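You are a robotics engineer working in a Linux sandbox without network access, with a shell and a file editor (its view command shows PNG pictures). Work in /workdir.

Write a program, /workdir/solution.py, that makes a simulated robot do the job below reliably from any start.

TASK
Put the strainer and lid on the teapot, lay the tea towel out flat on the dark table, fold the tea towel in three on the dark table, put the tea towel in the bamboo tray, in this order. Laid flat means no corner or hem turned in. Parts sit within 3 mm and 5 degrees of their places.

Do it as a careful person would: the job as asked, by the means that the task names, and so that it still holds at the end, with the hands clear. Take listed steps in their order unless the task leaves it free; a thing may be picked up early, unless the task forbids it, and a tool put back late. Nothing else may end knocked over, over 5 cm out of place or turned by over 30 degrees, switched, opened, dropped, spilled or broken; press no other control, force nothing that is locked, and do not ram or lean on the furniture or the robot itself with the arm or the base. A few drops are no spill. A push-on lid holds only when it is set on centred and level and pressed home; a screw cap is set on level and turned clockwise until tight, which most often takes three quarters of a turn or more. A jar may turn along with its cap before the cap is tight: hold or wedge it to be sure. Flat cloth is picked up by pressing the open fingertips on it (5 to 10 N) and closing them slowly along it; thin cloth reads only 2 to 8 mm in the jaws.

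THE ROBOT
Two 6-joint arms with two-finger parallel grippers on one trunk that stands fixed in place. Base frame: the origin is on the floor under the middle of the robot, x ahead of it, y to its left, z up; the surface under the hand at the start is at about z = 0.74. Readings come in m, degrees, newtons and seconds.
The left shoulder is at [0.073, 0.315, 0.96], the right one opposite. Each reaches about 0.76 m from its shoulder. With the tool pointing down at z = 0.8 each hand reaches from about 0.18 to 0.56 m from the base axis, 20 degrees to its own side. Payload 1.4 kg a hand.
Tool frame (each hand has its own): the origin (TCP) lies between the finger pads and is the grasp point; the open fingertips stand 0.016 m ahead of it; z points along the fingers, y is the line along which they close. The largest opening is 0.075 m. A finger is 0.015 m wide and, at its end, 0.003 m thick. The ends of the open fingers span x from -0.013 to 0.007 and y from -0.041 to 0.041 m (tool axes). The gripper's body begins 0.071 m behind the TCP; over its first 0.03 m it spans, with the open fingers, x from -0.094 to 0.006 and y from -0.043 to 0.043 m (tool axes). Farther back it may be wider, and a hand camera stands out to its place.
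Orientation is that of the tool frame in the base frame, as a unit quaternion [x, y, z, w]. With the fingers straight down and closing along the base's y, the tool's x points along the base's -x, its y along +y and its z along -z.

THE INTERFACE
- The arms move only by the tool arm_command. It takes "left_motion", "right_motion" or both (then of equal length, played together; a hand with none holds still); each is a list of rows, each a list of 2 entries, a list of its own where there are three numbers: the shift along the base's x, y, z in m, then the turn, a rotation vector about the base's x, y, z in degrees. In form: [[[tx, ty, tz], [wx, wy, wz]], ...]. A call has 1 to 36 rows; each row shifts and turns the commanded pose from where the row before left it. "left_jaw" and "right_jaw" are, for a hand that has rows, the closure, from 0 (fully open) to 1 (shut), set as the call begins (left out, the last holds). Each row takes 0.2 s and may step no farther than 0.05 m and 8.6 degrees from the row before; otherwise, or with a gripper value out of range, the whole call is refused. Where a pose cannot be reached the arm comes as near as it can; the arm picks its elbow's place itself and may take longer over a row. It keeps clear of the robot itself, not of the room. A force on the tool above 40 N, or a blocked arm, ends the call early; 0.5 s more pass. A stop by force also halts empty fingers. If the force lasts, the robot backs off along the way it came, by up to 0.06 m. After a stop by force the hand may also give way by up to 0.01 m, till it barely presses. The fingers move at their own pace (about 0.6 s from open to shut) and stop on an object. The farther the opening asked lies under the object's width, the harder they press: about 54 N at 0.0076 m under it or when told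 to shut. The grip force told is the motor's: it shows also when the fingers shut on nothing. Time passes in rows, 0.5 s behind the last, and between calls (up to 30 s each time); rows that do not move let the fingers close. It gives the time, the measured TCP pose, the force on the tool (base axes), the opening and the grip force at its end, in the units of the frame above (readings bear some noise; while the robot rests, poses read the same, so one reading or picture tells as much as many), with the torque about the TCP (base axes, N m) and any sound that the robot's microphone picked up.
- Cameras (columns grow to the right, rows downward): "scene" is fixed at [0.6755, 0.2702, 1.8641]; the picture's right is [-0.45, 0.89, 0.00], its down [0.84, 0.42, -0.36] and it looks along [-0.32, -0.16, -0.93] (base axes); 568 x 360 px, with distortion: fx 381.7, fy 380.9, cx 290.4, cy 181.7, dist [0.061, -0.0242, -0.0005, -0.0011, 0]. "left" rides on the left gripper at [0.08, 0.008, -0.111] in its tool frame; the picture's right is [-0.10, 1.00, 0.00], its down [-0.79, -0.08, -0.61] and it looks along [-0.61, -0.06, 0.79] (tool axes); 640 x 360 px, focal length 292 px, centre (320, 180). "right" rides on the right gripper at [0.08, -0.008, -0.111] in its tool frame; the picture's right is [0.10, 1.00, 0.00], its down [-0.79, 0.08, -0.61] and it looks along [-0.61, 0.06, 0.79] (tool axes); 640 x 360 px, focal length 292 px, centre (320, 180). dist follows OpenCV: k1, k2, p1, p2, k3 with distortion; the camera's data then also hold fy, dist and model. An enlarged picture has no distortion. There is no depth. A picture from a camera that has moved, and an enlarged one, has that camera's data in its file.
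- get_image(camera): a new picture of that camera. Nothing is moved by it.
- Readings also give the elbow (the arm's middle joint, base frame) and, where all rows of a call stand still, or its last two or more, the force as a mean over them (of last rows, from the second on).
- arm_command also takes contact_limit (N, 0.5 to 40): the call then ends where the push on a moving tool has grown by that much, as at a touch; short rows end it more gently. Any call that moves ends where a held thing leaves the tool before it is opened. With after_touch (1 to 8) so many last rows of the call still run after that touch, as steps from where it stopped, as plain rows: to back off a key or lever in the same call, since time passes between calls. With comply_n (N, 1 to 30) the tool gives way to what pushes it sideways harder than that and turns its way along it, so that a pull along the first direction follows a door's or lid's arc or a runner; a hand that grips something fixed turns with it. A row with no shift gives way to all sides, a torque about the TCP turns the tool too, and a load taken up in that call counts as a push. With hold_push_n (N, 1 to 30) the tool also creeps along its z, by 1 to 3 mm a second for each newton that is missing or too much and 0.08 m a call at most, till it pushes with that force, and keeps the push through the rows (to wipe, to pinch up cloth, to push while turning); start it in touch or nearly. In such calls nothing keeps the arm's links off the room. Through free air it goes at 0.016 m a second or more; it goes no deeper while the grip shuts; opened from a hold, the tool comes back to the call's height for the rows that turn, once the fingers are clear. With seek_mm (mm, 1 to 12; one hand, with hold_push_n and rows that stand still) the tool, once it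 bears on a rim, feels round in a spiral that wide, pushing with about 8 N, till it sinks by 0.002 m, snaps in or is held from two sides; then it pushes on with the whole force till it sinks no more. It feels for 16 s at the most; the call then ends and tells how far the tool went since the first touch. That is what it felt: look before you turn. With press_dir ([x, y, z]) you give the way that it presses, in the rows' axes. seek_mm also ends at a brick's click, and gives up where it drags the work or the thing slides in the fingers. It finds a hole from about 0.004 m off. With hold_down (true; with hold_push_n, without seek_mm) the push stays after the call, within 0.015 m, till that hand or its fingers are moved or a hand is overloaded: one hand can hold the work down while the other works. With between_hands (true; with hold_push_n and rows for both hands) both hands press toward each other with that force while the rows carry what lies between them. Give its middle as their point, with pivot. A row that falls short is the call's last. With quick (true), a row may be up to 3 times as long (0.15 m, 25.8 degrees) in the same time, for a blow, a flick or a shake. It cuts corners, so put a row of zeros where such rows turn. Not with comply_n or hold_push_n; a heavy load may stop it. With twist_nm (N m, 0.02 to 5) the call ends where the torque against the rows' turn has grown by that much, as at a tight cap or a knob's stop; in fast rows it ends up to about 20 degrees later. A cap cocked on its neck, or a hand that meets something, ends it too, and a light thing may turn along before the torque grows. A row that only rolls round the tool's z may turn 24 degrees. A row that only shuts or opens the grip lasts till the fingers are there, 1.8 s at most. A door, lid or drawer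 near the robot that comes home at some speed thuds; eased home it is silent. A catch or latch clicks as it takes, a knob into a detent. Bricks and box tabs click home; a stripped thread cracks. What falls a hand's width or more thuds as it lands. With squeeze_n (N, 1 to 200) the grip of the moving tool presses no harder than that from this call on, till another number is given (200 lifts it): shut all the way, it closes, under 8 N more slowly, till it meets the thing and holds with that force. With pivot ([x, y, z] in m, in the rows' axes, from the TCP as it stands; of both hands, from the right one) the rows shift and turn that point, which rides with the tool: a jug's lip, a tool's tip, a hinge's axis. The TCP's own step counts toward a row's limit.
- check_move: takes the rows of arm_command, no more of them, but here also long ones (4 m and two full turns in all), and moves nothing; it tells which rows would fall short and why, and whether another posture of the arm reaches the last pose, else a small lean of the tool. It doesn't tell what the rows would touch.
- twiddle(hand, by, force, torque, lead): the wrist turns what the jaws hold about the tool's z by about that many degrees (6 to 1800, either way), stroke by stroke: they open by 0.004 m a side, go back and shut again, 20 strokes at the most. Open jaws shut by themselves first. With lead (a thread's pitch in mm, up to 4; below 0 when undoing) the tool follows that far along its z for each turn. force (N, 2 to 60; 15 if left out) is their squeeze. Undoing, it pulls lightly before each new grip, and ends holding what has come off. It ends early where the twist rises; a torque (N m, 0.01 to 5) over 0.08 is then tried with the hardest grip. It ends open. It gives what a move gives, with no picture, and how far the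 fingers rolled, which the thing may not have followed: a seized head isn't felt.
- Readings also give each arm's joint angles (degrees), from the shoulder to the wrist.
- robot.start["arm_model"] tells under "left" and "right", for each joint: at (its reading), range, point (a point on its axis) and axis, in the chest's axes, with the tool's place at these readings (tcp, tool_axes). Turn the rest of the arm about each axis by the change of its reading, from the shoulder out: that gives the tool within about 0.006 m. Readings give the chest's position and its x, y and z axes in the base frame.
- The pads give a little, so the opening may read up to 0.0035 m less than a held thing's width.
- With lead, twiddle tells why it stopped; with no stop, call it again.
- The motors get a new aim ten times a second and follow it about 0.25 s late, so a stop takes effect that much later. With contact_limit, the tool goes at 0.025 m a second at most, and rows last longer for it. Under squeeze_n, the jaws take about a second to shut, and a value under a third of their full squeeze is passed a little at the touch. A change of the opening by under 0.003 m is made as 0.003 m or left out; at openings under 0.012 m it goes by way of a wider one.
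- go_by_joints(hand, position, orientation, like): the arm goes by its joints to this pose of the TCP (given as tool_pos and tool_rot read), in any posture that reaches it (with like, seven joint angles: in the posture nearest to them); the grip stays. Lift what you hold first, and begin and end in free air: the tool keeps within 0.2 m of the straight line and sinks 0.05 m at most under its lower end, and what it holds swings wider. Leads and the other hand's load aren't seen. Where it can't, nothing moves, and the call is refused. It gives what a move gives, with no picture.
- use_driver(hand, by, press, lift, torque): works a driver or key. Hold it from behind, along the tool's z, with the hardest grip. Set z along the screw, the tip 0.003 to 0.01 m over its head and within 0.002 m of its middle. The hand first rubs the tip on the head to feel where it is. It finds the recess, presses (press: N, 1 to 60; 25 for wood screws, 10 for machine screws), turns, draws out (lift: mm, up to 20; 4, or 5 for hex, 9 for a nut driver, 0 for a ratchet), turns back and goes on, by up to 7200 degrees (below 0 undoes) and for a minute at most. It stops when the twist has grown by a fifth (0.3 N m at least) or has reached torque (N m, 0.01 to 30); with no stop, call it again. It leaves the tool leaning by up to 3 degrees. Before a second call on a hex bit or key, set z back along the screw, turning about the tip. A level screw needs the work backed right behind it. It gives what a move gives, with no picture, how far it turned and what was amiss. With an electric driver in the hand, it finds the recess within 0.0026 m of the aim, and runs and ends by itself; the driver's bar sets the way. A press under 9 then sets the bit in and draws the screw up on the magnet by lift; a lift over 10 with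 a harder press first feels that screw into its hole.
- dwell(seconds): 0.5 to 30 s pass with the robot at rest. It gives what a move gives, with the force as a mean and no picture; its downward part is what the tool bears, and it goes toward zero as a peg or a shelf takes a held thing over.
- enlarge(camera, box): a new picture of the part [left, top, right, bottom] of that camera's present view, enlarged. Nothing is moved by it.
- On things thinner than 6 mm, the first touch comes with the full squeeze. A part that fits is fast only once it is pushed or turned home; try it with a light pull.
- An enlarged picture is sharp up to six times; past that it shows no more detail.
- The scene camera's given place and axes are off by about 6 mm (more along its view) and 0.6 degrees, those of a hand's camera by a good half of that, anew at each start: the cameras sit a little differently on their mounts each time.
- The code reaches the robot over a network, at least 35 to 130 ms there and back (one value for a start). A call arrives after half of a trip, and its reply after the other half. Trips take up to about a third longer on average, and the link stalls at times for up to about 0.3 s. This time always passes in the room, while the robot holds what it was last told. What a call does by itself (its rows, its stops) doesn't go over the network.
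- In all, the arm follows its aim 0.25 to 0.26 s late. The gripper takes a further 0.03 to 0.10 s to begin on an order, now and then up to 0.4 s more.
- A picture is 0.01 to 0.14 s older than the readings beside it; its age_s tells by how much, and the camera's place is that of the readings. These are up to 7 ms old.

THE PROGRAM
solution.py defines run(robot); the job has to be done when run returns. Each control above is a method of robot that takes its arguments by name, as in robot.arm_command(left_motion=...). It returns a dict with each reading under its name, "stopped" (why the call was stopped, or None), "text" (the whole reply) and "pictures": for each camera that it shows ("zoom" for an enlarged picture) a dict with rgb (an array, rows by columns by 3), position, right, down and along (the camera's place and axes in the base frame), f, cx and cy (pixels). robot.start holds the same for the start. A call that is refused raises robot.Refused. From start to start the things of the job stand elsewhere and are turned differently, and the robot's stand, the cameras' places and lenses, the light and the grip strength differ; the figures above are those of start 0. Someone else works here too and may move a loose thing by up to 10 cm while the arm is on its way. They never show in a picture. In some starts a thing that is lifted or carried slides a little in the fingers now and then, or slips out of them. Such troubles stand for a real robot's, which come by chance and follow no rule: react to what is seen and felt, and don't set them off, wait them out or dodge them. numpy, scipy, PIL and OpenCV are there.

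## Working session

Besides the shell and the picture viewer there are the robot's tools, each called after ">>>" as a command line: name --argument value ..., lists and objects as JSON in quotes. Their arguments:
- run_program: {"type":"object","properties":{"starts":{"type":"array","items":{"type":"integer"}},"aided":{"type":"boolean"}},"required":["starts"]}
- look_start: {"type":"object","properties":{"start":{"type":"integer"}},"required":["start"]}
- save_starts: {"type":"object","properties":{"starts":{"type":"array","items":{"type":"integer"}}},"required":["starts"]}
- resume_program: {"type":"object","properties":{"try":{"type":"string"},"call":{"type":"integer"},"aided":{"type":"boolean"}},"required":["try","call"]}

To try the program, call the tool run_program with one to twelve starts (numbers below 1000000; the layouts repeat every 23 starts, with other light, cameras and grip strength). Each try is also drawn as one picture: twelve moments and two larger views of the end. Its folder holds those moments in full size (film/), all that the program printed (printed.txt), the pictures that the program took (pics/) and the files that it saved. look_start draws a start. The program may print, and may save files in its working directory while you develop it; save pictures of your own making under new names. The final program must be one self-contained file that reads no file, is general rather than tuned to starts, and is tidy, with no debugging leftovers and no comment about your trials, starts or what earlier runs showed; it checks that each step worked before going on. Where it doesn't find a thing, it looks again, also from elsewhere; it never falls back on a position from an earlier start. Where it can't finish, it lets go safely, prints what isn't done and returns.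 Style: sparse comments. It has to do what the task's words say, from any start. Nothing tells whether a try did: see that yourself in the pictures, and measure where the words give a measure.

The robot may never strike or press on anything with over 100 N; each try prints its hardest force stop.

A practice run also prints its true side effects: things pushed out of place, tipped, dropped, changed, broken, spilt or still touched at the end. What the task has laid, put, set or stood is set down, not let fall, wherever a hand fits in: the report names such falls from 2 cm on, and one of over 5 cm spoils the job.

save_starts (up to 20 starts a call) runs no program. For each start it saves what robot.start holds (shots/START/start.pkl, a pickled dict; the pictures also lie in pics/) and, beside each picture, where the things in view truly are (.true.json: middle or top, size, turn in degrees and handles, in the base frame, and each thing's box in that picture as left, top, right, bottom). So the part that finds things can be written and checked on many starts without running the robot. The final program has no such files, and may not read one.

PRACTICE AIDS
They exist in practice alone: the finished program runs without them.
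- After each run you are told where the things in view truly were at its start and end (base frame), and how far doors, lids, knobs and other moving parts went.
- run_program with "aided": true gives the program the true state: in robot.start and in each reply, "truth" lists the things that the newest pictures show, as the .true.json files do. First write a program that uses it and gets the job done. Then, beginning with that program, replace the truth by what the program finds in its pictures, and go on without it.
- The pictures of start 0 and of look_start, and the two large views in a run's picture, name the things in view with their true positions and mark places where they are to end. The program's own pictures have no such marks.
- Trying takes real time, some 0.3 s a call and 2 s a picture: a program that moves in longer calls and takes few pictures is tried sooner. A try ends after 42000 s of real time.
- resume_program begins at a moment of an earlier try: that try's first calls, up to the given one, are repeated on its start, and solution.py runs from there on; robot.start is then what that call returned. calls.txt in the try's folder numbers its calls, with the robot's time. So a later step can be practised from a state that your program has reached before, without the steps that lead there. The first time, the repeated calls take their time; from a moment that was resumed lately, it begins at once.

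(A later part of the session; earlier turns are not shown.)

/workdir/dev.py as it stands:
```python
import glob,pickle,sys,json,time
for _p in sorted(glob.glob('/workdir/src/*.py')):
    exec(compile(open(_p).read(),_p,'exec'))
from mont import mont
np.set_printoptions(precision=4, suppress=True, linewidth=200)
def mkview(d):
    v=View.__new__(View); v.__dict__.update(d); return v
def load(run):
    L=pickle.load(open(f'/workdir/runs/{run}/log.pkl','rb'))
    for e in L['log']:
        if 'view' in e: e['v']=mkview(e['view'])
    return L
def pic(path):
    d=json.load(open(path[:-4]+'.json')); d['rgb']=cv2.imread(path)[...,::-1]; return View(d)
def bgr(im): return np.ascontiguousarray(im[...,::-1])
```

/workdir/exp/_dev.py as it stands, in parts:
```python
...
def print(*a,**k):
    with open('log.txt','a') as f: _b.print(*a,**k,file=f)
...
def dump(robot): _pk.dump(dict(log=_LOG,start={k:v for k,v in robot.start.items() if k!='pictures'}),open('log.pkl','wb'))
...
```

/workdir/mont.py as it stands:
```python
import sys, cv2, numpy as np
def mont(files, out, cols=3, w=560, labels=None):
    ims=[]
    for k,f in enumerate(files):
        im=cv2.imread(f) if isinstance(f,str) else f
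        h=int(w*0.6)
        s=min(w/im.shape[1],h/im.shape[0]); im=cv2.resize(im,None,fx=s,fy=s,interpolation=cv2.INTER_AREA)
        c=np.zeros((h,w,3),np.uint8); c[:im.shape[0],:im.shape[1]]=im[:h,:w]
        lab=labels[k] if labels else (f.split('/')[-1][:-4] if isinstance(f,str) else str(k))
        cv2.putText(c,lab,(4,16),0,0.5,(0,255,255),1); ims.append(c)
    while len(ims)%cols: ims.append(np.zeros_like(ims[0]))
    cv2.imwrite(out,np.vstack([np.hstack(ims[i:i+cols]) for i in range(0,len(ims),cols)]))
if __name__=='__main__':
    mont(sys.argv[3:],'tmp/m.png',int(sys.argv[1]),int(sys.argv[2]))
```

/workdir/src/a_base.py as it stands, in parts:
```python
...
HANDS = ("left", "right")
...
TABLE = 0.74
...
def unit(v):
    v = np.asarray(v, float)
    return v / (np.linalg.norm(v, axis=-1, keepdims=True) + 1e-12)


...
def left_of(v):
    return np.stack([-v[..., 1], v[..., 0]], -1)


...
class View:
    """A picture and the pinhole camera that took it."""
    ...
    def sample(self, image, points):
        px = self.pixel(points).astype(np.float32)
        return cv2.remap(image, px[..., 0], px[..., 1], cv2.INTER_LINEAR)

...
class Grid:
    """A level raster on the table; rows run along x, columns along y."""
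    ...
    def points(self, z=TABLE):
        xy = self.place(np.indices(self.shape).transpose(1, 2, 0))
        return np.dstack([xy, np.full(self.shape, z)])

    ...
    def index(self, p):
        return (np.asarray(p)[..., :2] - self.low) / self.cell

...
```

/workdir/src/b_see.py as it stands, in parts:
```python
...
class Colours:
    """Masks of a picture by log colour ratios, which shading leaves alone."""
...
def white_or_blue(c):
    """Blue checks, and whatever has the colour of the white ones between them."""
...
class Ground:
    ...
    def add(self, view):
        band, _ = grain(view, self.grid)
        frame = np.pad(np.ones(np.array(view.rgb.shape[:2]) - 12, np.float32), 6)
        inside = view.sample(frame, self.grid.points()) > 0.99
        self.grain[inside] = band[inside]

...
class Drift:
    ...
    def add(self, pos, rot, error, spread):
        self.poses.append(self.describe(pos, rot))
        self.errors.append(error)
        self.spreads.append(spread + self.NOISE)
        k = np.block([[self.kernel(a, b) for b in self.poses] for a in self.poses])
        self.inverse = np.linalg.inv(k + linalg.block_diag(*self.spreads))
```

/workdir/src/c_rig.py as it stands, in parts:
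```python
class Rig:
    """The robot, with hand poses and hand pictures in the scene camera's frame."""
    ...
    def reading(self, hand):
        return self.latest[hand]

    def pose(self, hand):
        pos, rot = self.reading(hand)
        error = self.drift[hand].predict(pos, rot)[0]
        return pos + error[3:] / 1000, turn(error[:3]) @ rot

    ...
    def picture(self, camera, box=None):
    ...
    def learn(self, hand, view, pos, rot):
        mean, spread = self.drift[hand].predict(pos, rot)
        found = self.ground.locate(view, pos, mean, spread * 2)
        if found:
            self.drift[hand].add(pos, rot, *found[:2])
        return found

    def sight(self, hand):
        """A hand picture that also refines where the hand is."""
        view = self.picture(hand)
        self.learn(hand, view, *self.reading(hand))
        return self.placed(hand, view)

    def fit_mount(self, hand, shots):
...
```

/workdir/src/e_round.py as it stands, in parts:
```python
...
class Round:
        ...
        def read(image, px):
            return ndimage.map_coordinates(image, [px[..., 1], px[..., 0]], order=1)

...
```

View /workdir/tmp/m.png

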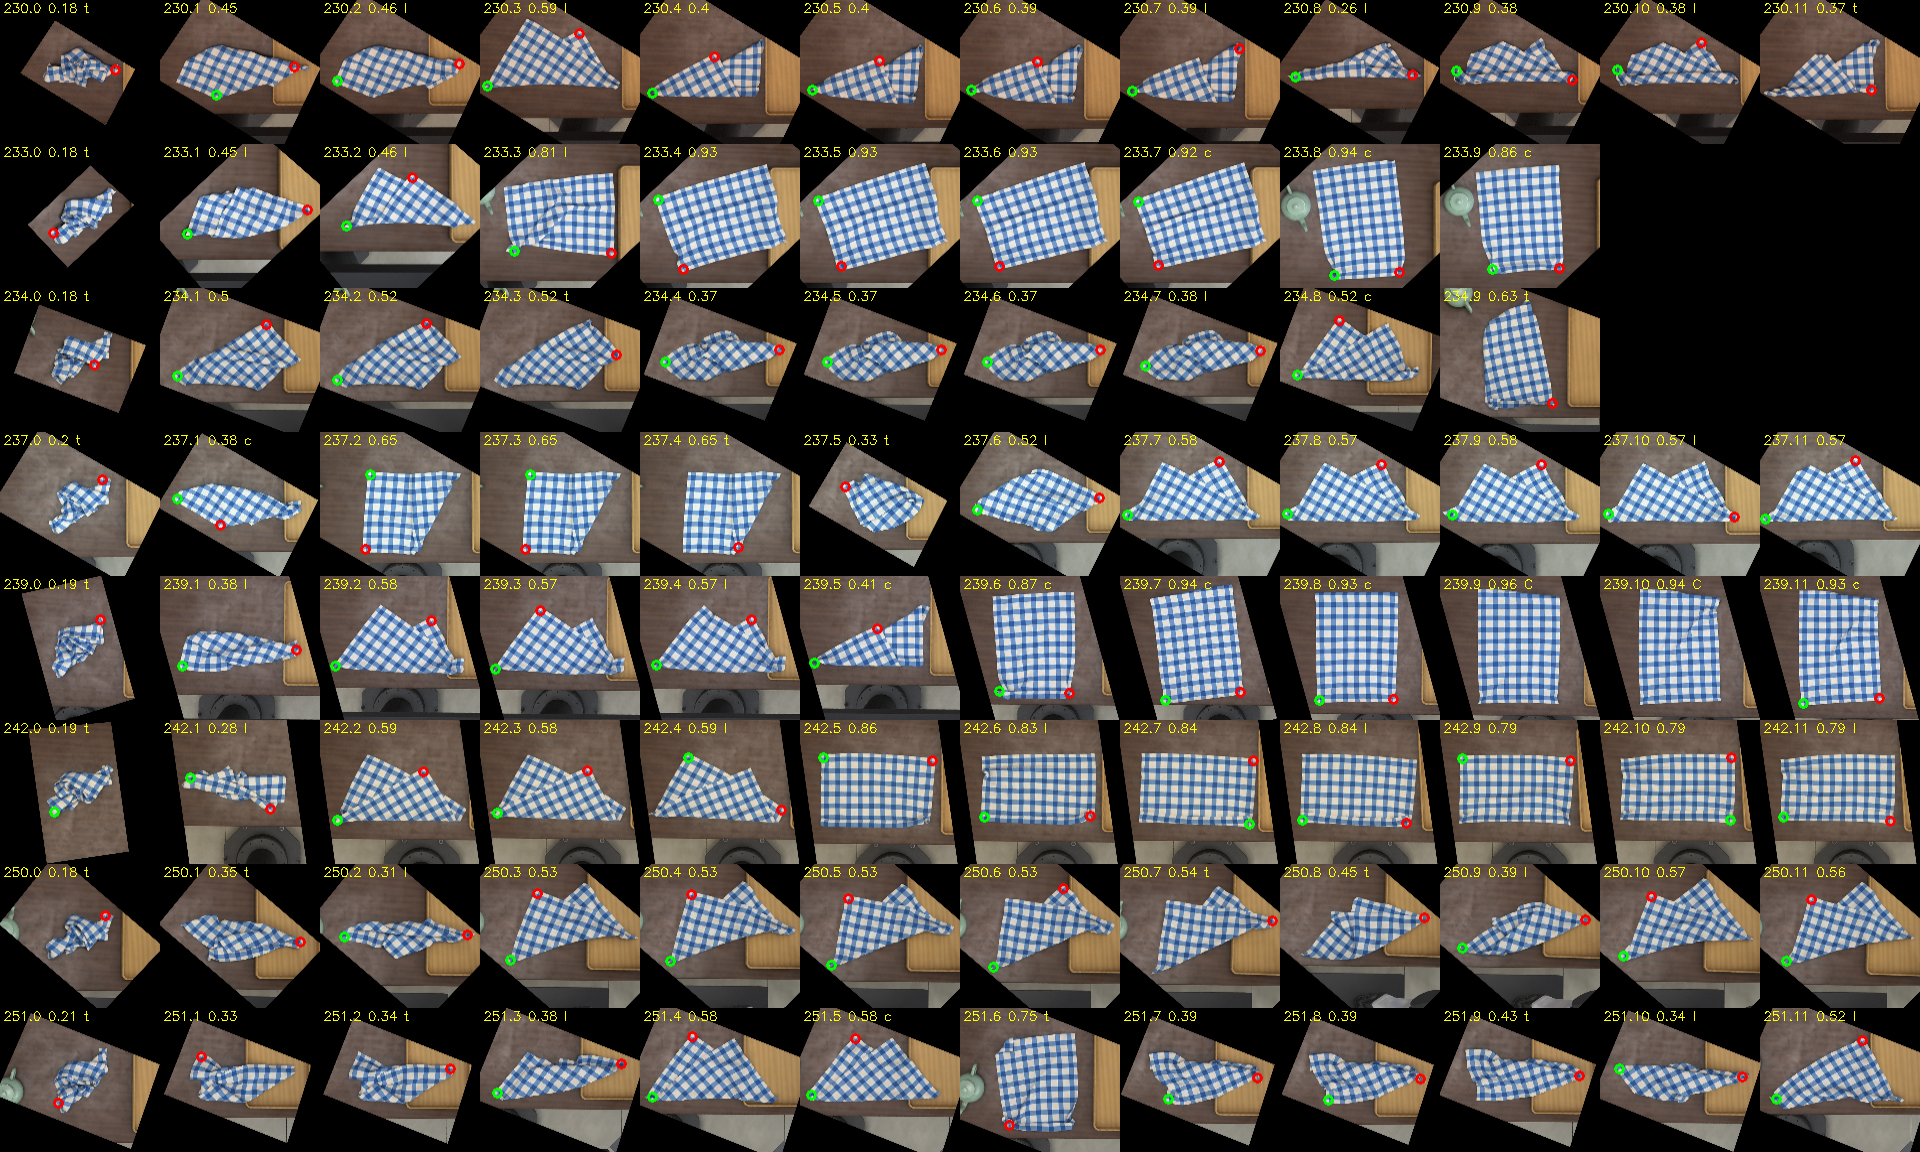

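```bash
cd /workdir && cat > t35.py <<'E'
# pinch table from moves.txt: approach, press, result
import re,sys,glob,numpy as np
rows=[]
for d in sorted(glob.glob(f'runs/{sys.argv[1]}_start*')):
    L=open(d+'/moves.txt').read().split('\n'); hist={'l':[],'r':[]}
    for l in L:
        for m in re.finditer(r'\| (\w) tip=\[(.*?)\] lag=\[(.*?)\] z=\[(.*?)\] F=\[(.*?)\] w=([\d.-]+)/(-?\d+)',l):
            h=m[1]; e=dict(tip=np.array(m[2].split(),float),lag=np.array(m[3].split(),float),z=np.array(m[4].split(),float),F=np.array(m[5].split(),float),w=float(m[6]),g=int(m[7]),stop='STOP' in l,call=l.split()[0]); H=hist[h]; H.append(e)
            if len(H)>3 and H[-2]['w']>25 and e['w']<13 and e['tip'][2]<.78 and float(l.split()[1][2:])>60 and not(d.endswith(('231','235','245','249')) and sys.argv[1]=='019'):
                a,p=H[-3],H[-2]; rows.append((e['w'],d[-3:],e['call'],h,a['tip'][:2].round(2),((p['tip']-a['tip'])[:2]*1000).round(),round(p['tip'][2]*1000),round(e['tip'][2]*1000),int(p['lag'][2]),int(p['F'][2]),round(np.degrees(np.arcsin(min(1,np.hypot(*p['z'][:2]))))),'S' if p['stop'] or e['stop'] else ''))
if __name__=='__main__':
    print(len(rows),sum(r[0]<.8 for r in rows))
    for r in sorted(rows,key=lambda r:r[0]):
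        if r[0]<.8: print(*r)
    ok=[r for r in rows if r[0]>=.8]
    print('ok: z',np.percentile([r[6] for r in ok],[5,25,50,75,95]),'F',np.percentile([r[9] for r in ok],[5,25,50,75,95]),'lean',np.percentile([r[10] for r in ok],[5,25,50,75,95]),'w',np.percentile([r[0] for r in ok],[5,25,50,75,95]))
    for lo,hi in((0,5),(5,15),(15,25),(25,60)): k=[r for r in rows if lo<=r[10]<hi]; print(lo,len(k),sum(r[0]<.8 for r in k))
E
python3 t35.py 019
```

```text
160 37
0.0 230 93 l [0.26 0.01] [0. 5.] 740 740 -17 5 0 
0.0 230 139 r [ 0.43 -0.01] [ 2. -2.] 739 739 -25 11 0 
0.0 230 150 r [ 0.43 -0.03] [-3.  1.] 739 739 -24 13 0 
0.0 230 161 r [ 0.43 -0.02] [-3. -4.] 740 739 -25 14 0 
0.0 230 206 r [ 0.31 -0.17] [-3. -2.] 761 759 -35 1 0 S
0.0 233 191 l [0.48 0.03] [-1.  3.] 742 742 -30 13 8 
0.0 233 202 l [0.48 0.04] [1. 1.] 743 742 -30 10 8 
0.0 233 213 l [0.47 0.04] [-1.  0.] 743 742 -30 12 8 
0.0 234 122 l [0.3  0.14] [-3.  4.] 738 738 -12 14 0 
0.0 234 133 l [0.28 0.14] [-2.  0.] 738 737 -10 14 0 
0.0 234 158 l [0.33 0.12] [-2.  5.] 742 742 -18 -1 0 S
0.0 234 169 l [0.33 0.12] [-2.  3.] 743 743 -19 -1 0 S
0.0 234 180 l [0.33 0.11] [0. 0.] 738 738 -13 12 0 
0.0 237 111 l [0.61 0.07] [ 2. -5.] 749 749 -51 2 24 
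0.0 237 111 r [0.34 0.08] [1. 1.] 743 743 -29 1 0 
0.0 237 180 r [ 0.57 -0.2 ] [2. 0.] 741 741 -32 12 24 
0.0 237 191 r [ 0.57 -0.21] [6. 1.] 740 740 -29 9 12 
0.0 237 202 r [ 0.57 -0.21] [-1. -1.] 741 741 -31 11 24 
0.0 237 230 r [ 0.58 -0.2 ] [2. 1.] 741 741 -32 10 24 
0.0 239 113 r [ 0.49 -0.18] [ 0. -2.] 735 735 -18 10 0 
0.0 239 124 r [ 0.53 -0.  ] [-3.  2.] 741 740 -35 9 24 
0.0 242 134 r [ 0.53 -0.04] [-6. -5.] 742 741 -33 12 24 
0.0 242 145 r [ 0.53 -0.05] [-1.  0.] 743 742 -34 10 24 
0.0 242 174 r [ 0.59 -0.17] [ 0. -2.] 741 740 -34 10 16 
0.0 242 203 r [ 0.57 -0.19] [ 1. -1.] 756 755 -48 11 30 
0.0 242 232 r [ 0.58 -0.18] [-1. -2.] 740 740 -33 9 16 
0.0 250 121 r [ 0.49 -0.22] [4. 2.] 739 739 -21 8 0 
0.0 250 132 r [ 0.48 -0.21] [4. 2.] 739 739 -21 7 0 
0.0 250 143 r [ 0.48 -0.19] [3. 3.] 739 739 -21 9 0 
0.0 250 154 r [ 0.52 -0.38] [ 1. -3.] 758 742 -43 17 12 S
0.0 250 210 r [ 0.49 -0.22] [-1.  1.] 739 739 -21 7 0 
0.0 250 221 r [ 0.48 -0.21] [ 0. -3.] 738 739 -21 9 0 
0.0 251 96 r [ 0.5  -0.17] [-3. -3.] 740 740 -24 10 0 
0.0 251 138 l [ 0.34 -0.01] [-4.  2.] 743 743 -24 12 13 
0.0 251 138 r [ 0.56 -0.15] [-18.  -5.] 740 740 -30 14 12 
0.0 251 193 l [ 0.36 -0.18] [-3.  5.] 743 745 -41 13 34 
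0.4 251 182 l [ 0.36 -0.17] [0. 3.] 743 743 -41 13 36 
ok: z [736. 738. 740. 742. 745.] F [ 5.2  9.5 11.  13.  17. ] lean [ 0.  0.  0. 13. 27.] w [1.5  1.9  2.3  2.7  3.69]
0 94 18
5 33 7
15 19 9
25 14 3
```

```bash
cd /workdir && cat > t36.py <<'E'
# replay sights of a run; pinch records with placed hover views -> tmp/pinch_RUN.pkl
from dev import *
import re
from multiprocessing import Pool
def one(r):
    d=f'runs/{r}/'; L=load(r); start=dict(L['start'])
    def raw(p):
        j=json.load(open(p[:-4]+'.json')); j['rgb']=cv2.imread(p)[...,::-1]; return j
    start['pictures']={c:raw(d+f'pics/000_{c}.png') for c in ('scene','left','right')}
    files=[p for p in sorted(glob.glob(d+'pics/*.png')) if '/000_' not in p]
    calls=[int(l.split()[0]) for l in open(d+'calls.txt') if l.split()[-1] in('get_image','enlarge')]
    M=[]
    for l in open(d+'moves.txt'):
        for m in re.finditer(r'\| (\w) tip=\[(.*?)\] lag=\[(.*?)\] z=\[(.*?)\] F=\[(.*?)\] w=([\d.-]+)/(-?\d+)',l): M.append((int(l.split()[0]),m[1],np.array(m[2].split(),float),float(m[6]),'STOP' in l))
    class R:
        def __init__(s): s.start=start
        def get_image(s,camera): return dict(pictures={camera:s.cur})
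    rb=R(); rig=Rig(rb); shots={h:[] for h in HANDS}; out=[]; nz=0; looks=[e for e in L['log'] if e['tag']=='look']
    for p,n in zip(files,calls):
        rb.cur=raw(p); h=p.split('_')[-1][:-4]
        if h=='zoom':
            nz+=1
            if nz<=6: rig.ground.add(View(rb.cur))
        elif h in HANDS:
            if len(shots[h])<3:
                shots[h].append((rig.picture(h),*rig.reading(h)))
                if len(shots[h])==3:
                    rig.fit_mount(h,shots[h])
                    for s in shots[h]: rig.learn(h,*s)
                continue
            k=len(rig.drift[h].poses); v=rig.sight(h); lk=[i for i,e in enumerate(looks) if e['call']<n]
            nxt=[m for m in M if m[0]>n and m[1]==h[0]][:3]
            if lk and len(nxt)==3 and h in looks[lk[-1]].get('pick',{}):
                e=looks[lk[-1]]; out.append(dict(run=r,look=lk[-1],hand=h,view=dict(v.__dict__),scene=e['view'],pose=rig.pose(h),learned=len(rig.drift[h].poses)>k,pick=e['pick'][h],press=nxt[1][2],w=nxt[2][3],stop=nxt[1][4] or nxt[2][4]))
    return out
if __name__=='__main__':
    rs=[r[5:] for r in sorted(glob.glob(f'runs/{sys.argv[1]}*'))]
    D=sum(Pool(2).map(one,rs),[]); pickle.dump(D,open(f'tmp/pinch_{sys.argv[1]}.pkl','wb')); print(len(D),sum(e['learned'] for e in D))
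E
OMP_NUM_THREADS=1 python3 t36.py 019 2>&1 | tail -1; cat > t37.py <<'E'
from dev import *
D=pickle.load(open('tmp/pinch_019.pkl','rb'))
def tile(e):
    G=Grid(e['press'][:2]-.045,e['press'][:2]+.045,.0006); v=mkview(e['view']); s=mkview(e['scene']); P=G.points(TABLE+.002)
    im=bgr(v.sample(v.rgb,P)).copy(); im=np.clip(im*1.3,0,255).astype(np.uint8)
    m=s.sample(white_or_blue(Colours(s.rgb,.6)).astype(np.float32),P)>.5
    cv2.drawContours(im,cv2.findContours(m.astype(np.uint8),cv2.RETR_EXTERNAL,cv2.CHAIN_APPROX_NONE)[0],-1,(0,255,255),1)
    rot=e['pose'][1]; y=unit(rot[:2,1]); x=-left_of(y)
    for sg in(1,-1):
        a,b=[tuple(G.index(e['press'][:2]+sg*.02*y+t*x)[::-1].round().astype(int)) for t in(-.006,.006)]; cv2.line(im,a,b,(0,0,255) if e['w']<.8 else (0,200,0),3)
    im=np.ascontiguousarray(im[::-1,::-1]); cv2.putText(im,f"{e['run'][-3:]}.{e['look']}{e['hand'][0]} {e['w']}{'' if e['learned'] else ' x'}",(2,12),0,.4,(255,255,255),1); return im
miss=[e for e in D if e['w']<.8 and not e['stop']]; ok=[e for e in D if e['w']>=.8 and e['pick'][3]][::2][:48-len(miss)+12]
ims=[tile(e) for e in miss+ok]; ims+=[0*ims[0]]*(-len(ims)%12)
cv2.imwrite('tmp/m.png',np.vstack([np.hstack(ims[i:i+12]) for i in range(0,len(ims),12)]))
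E
python3 t37.py
```

```text
162 158
```

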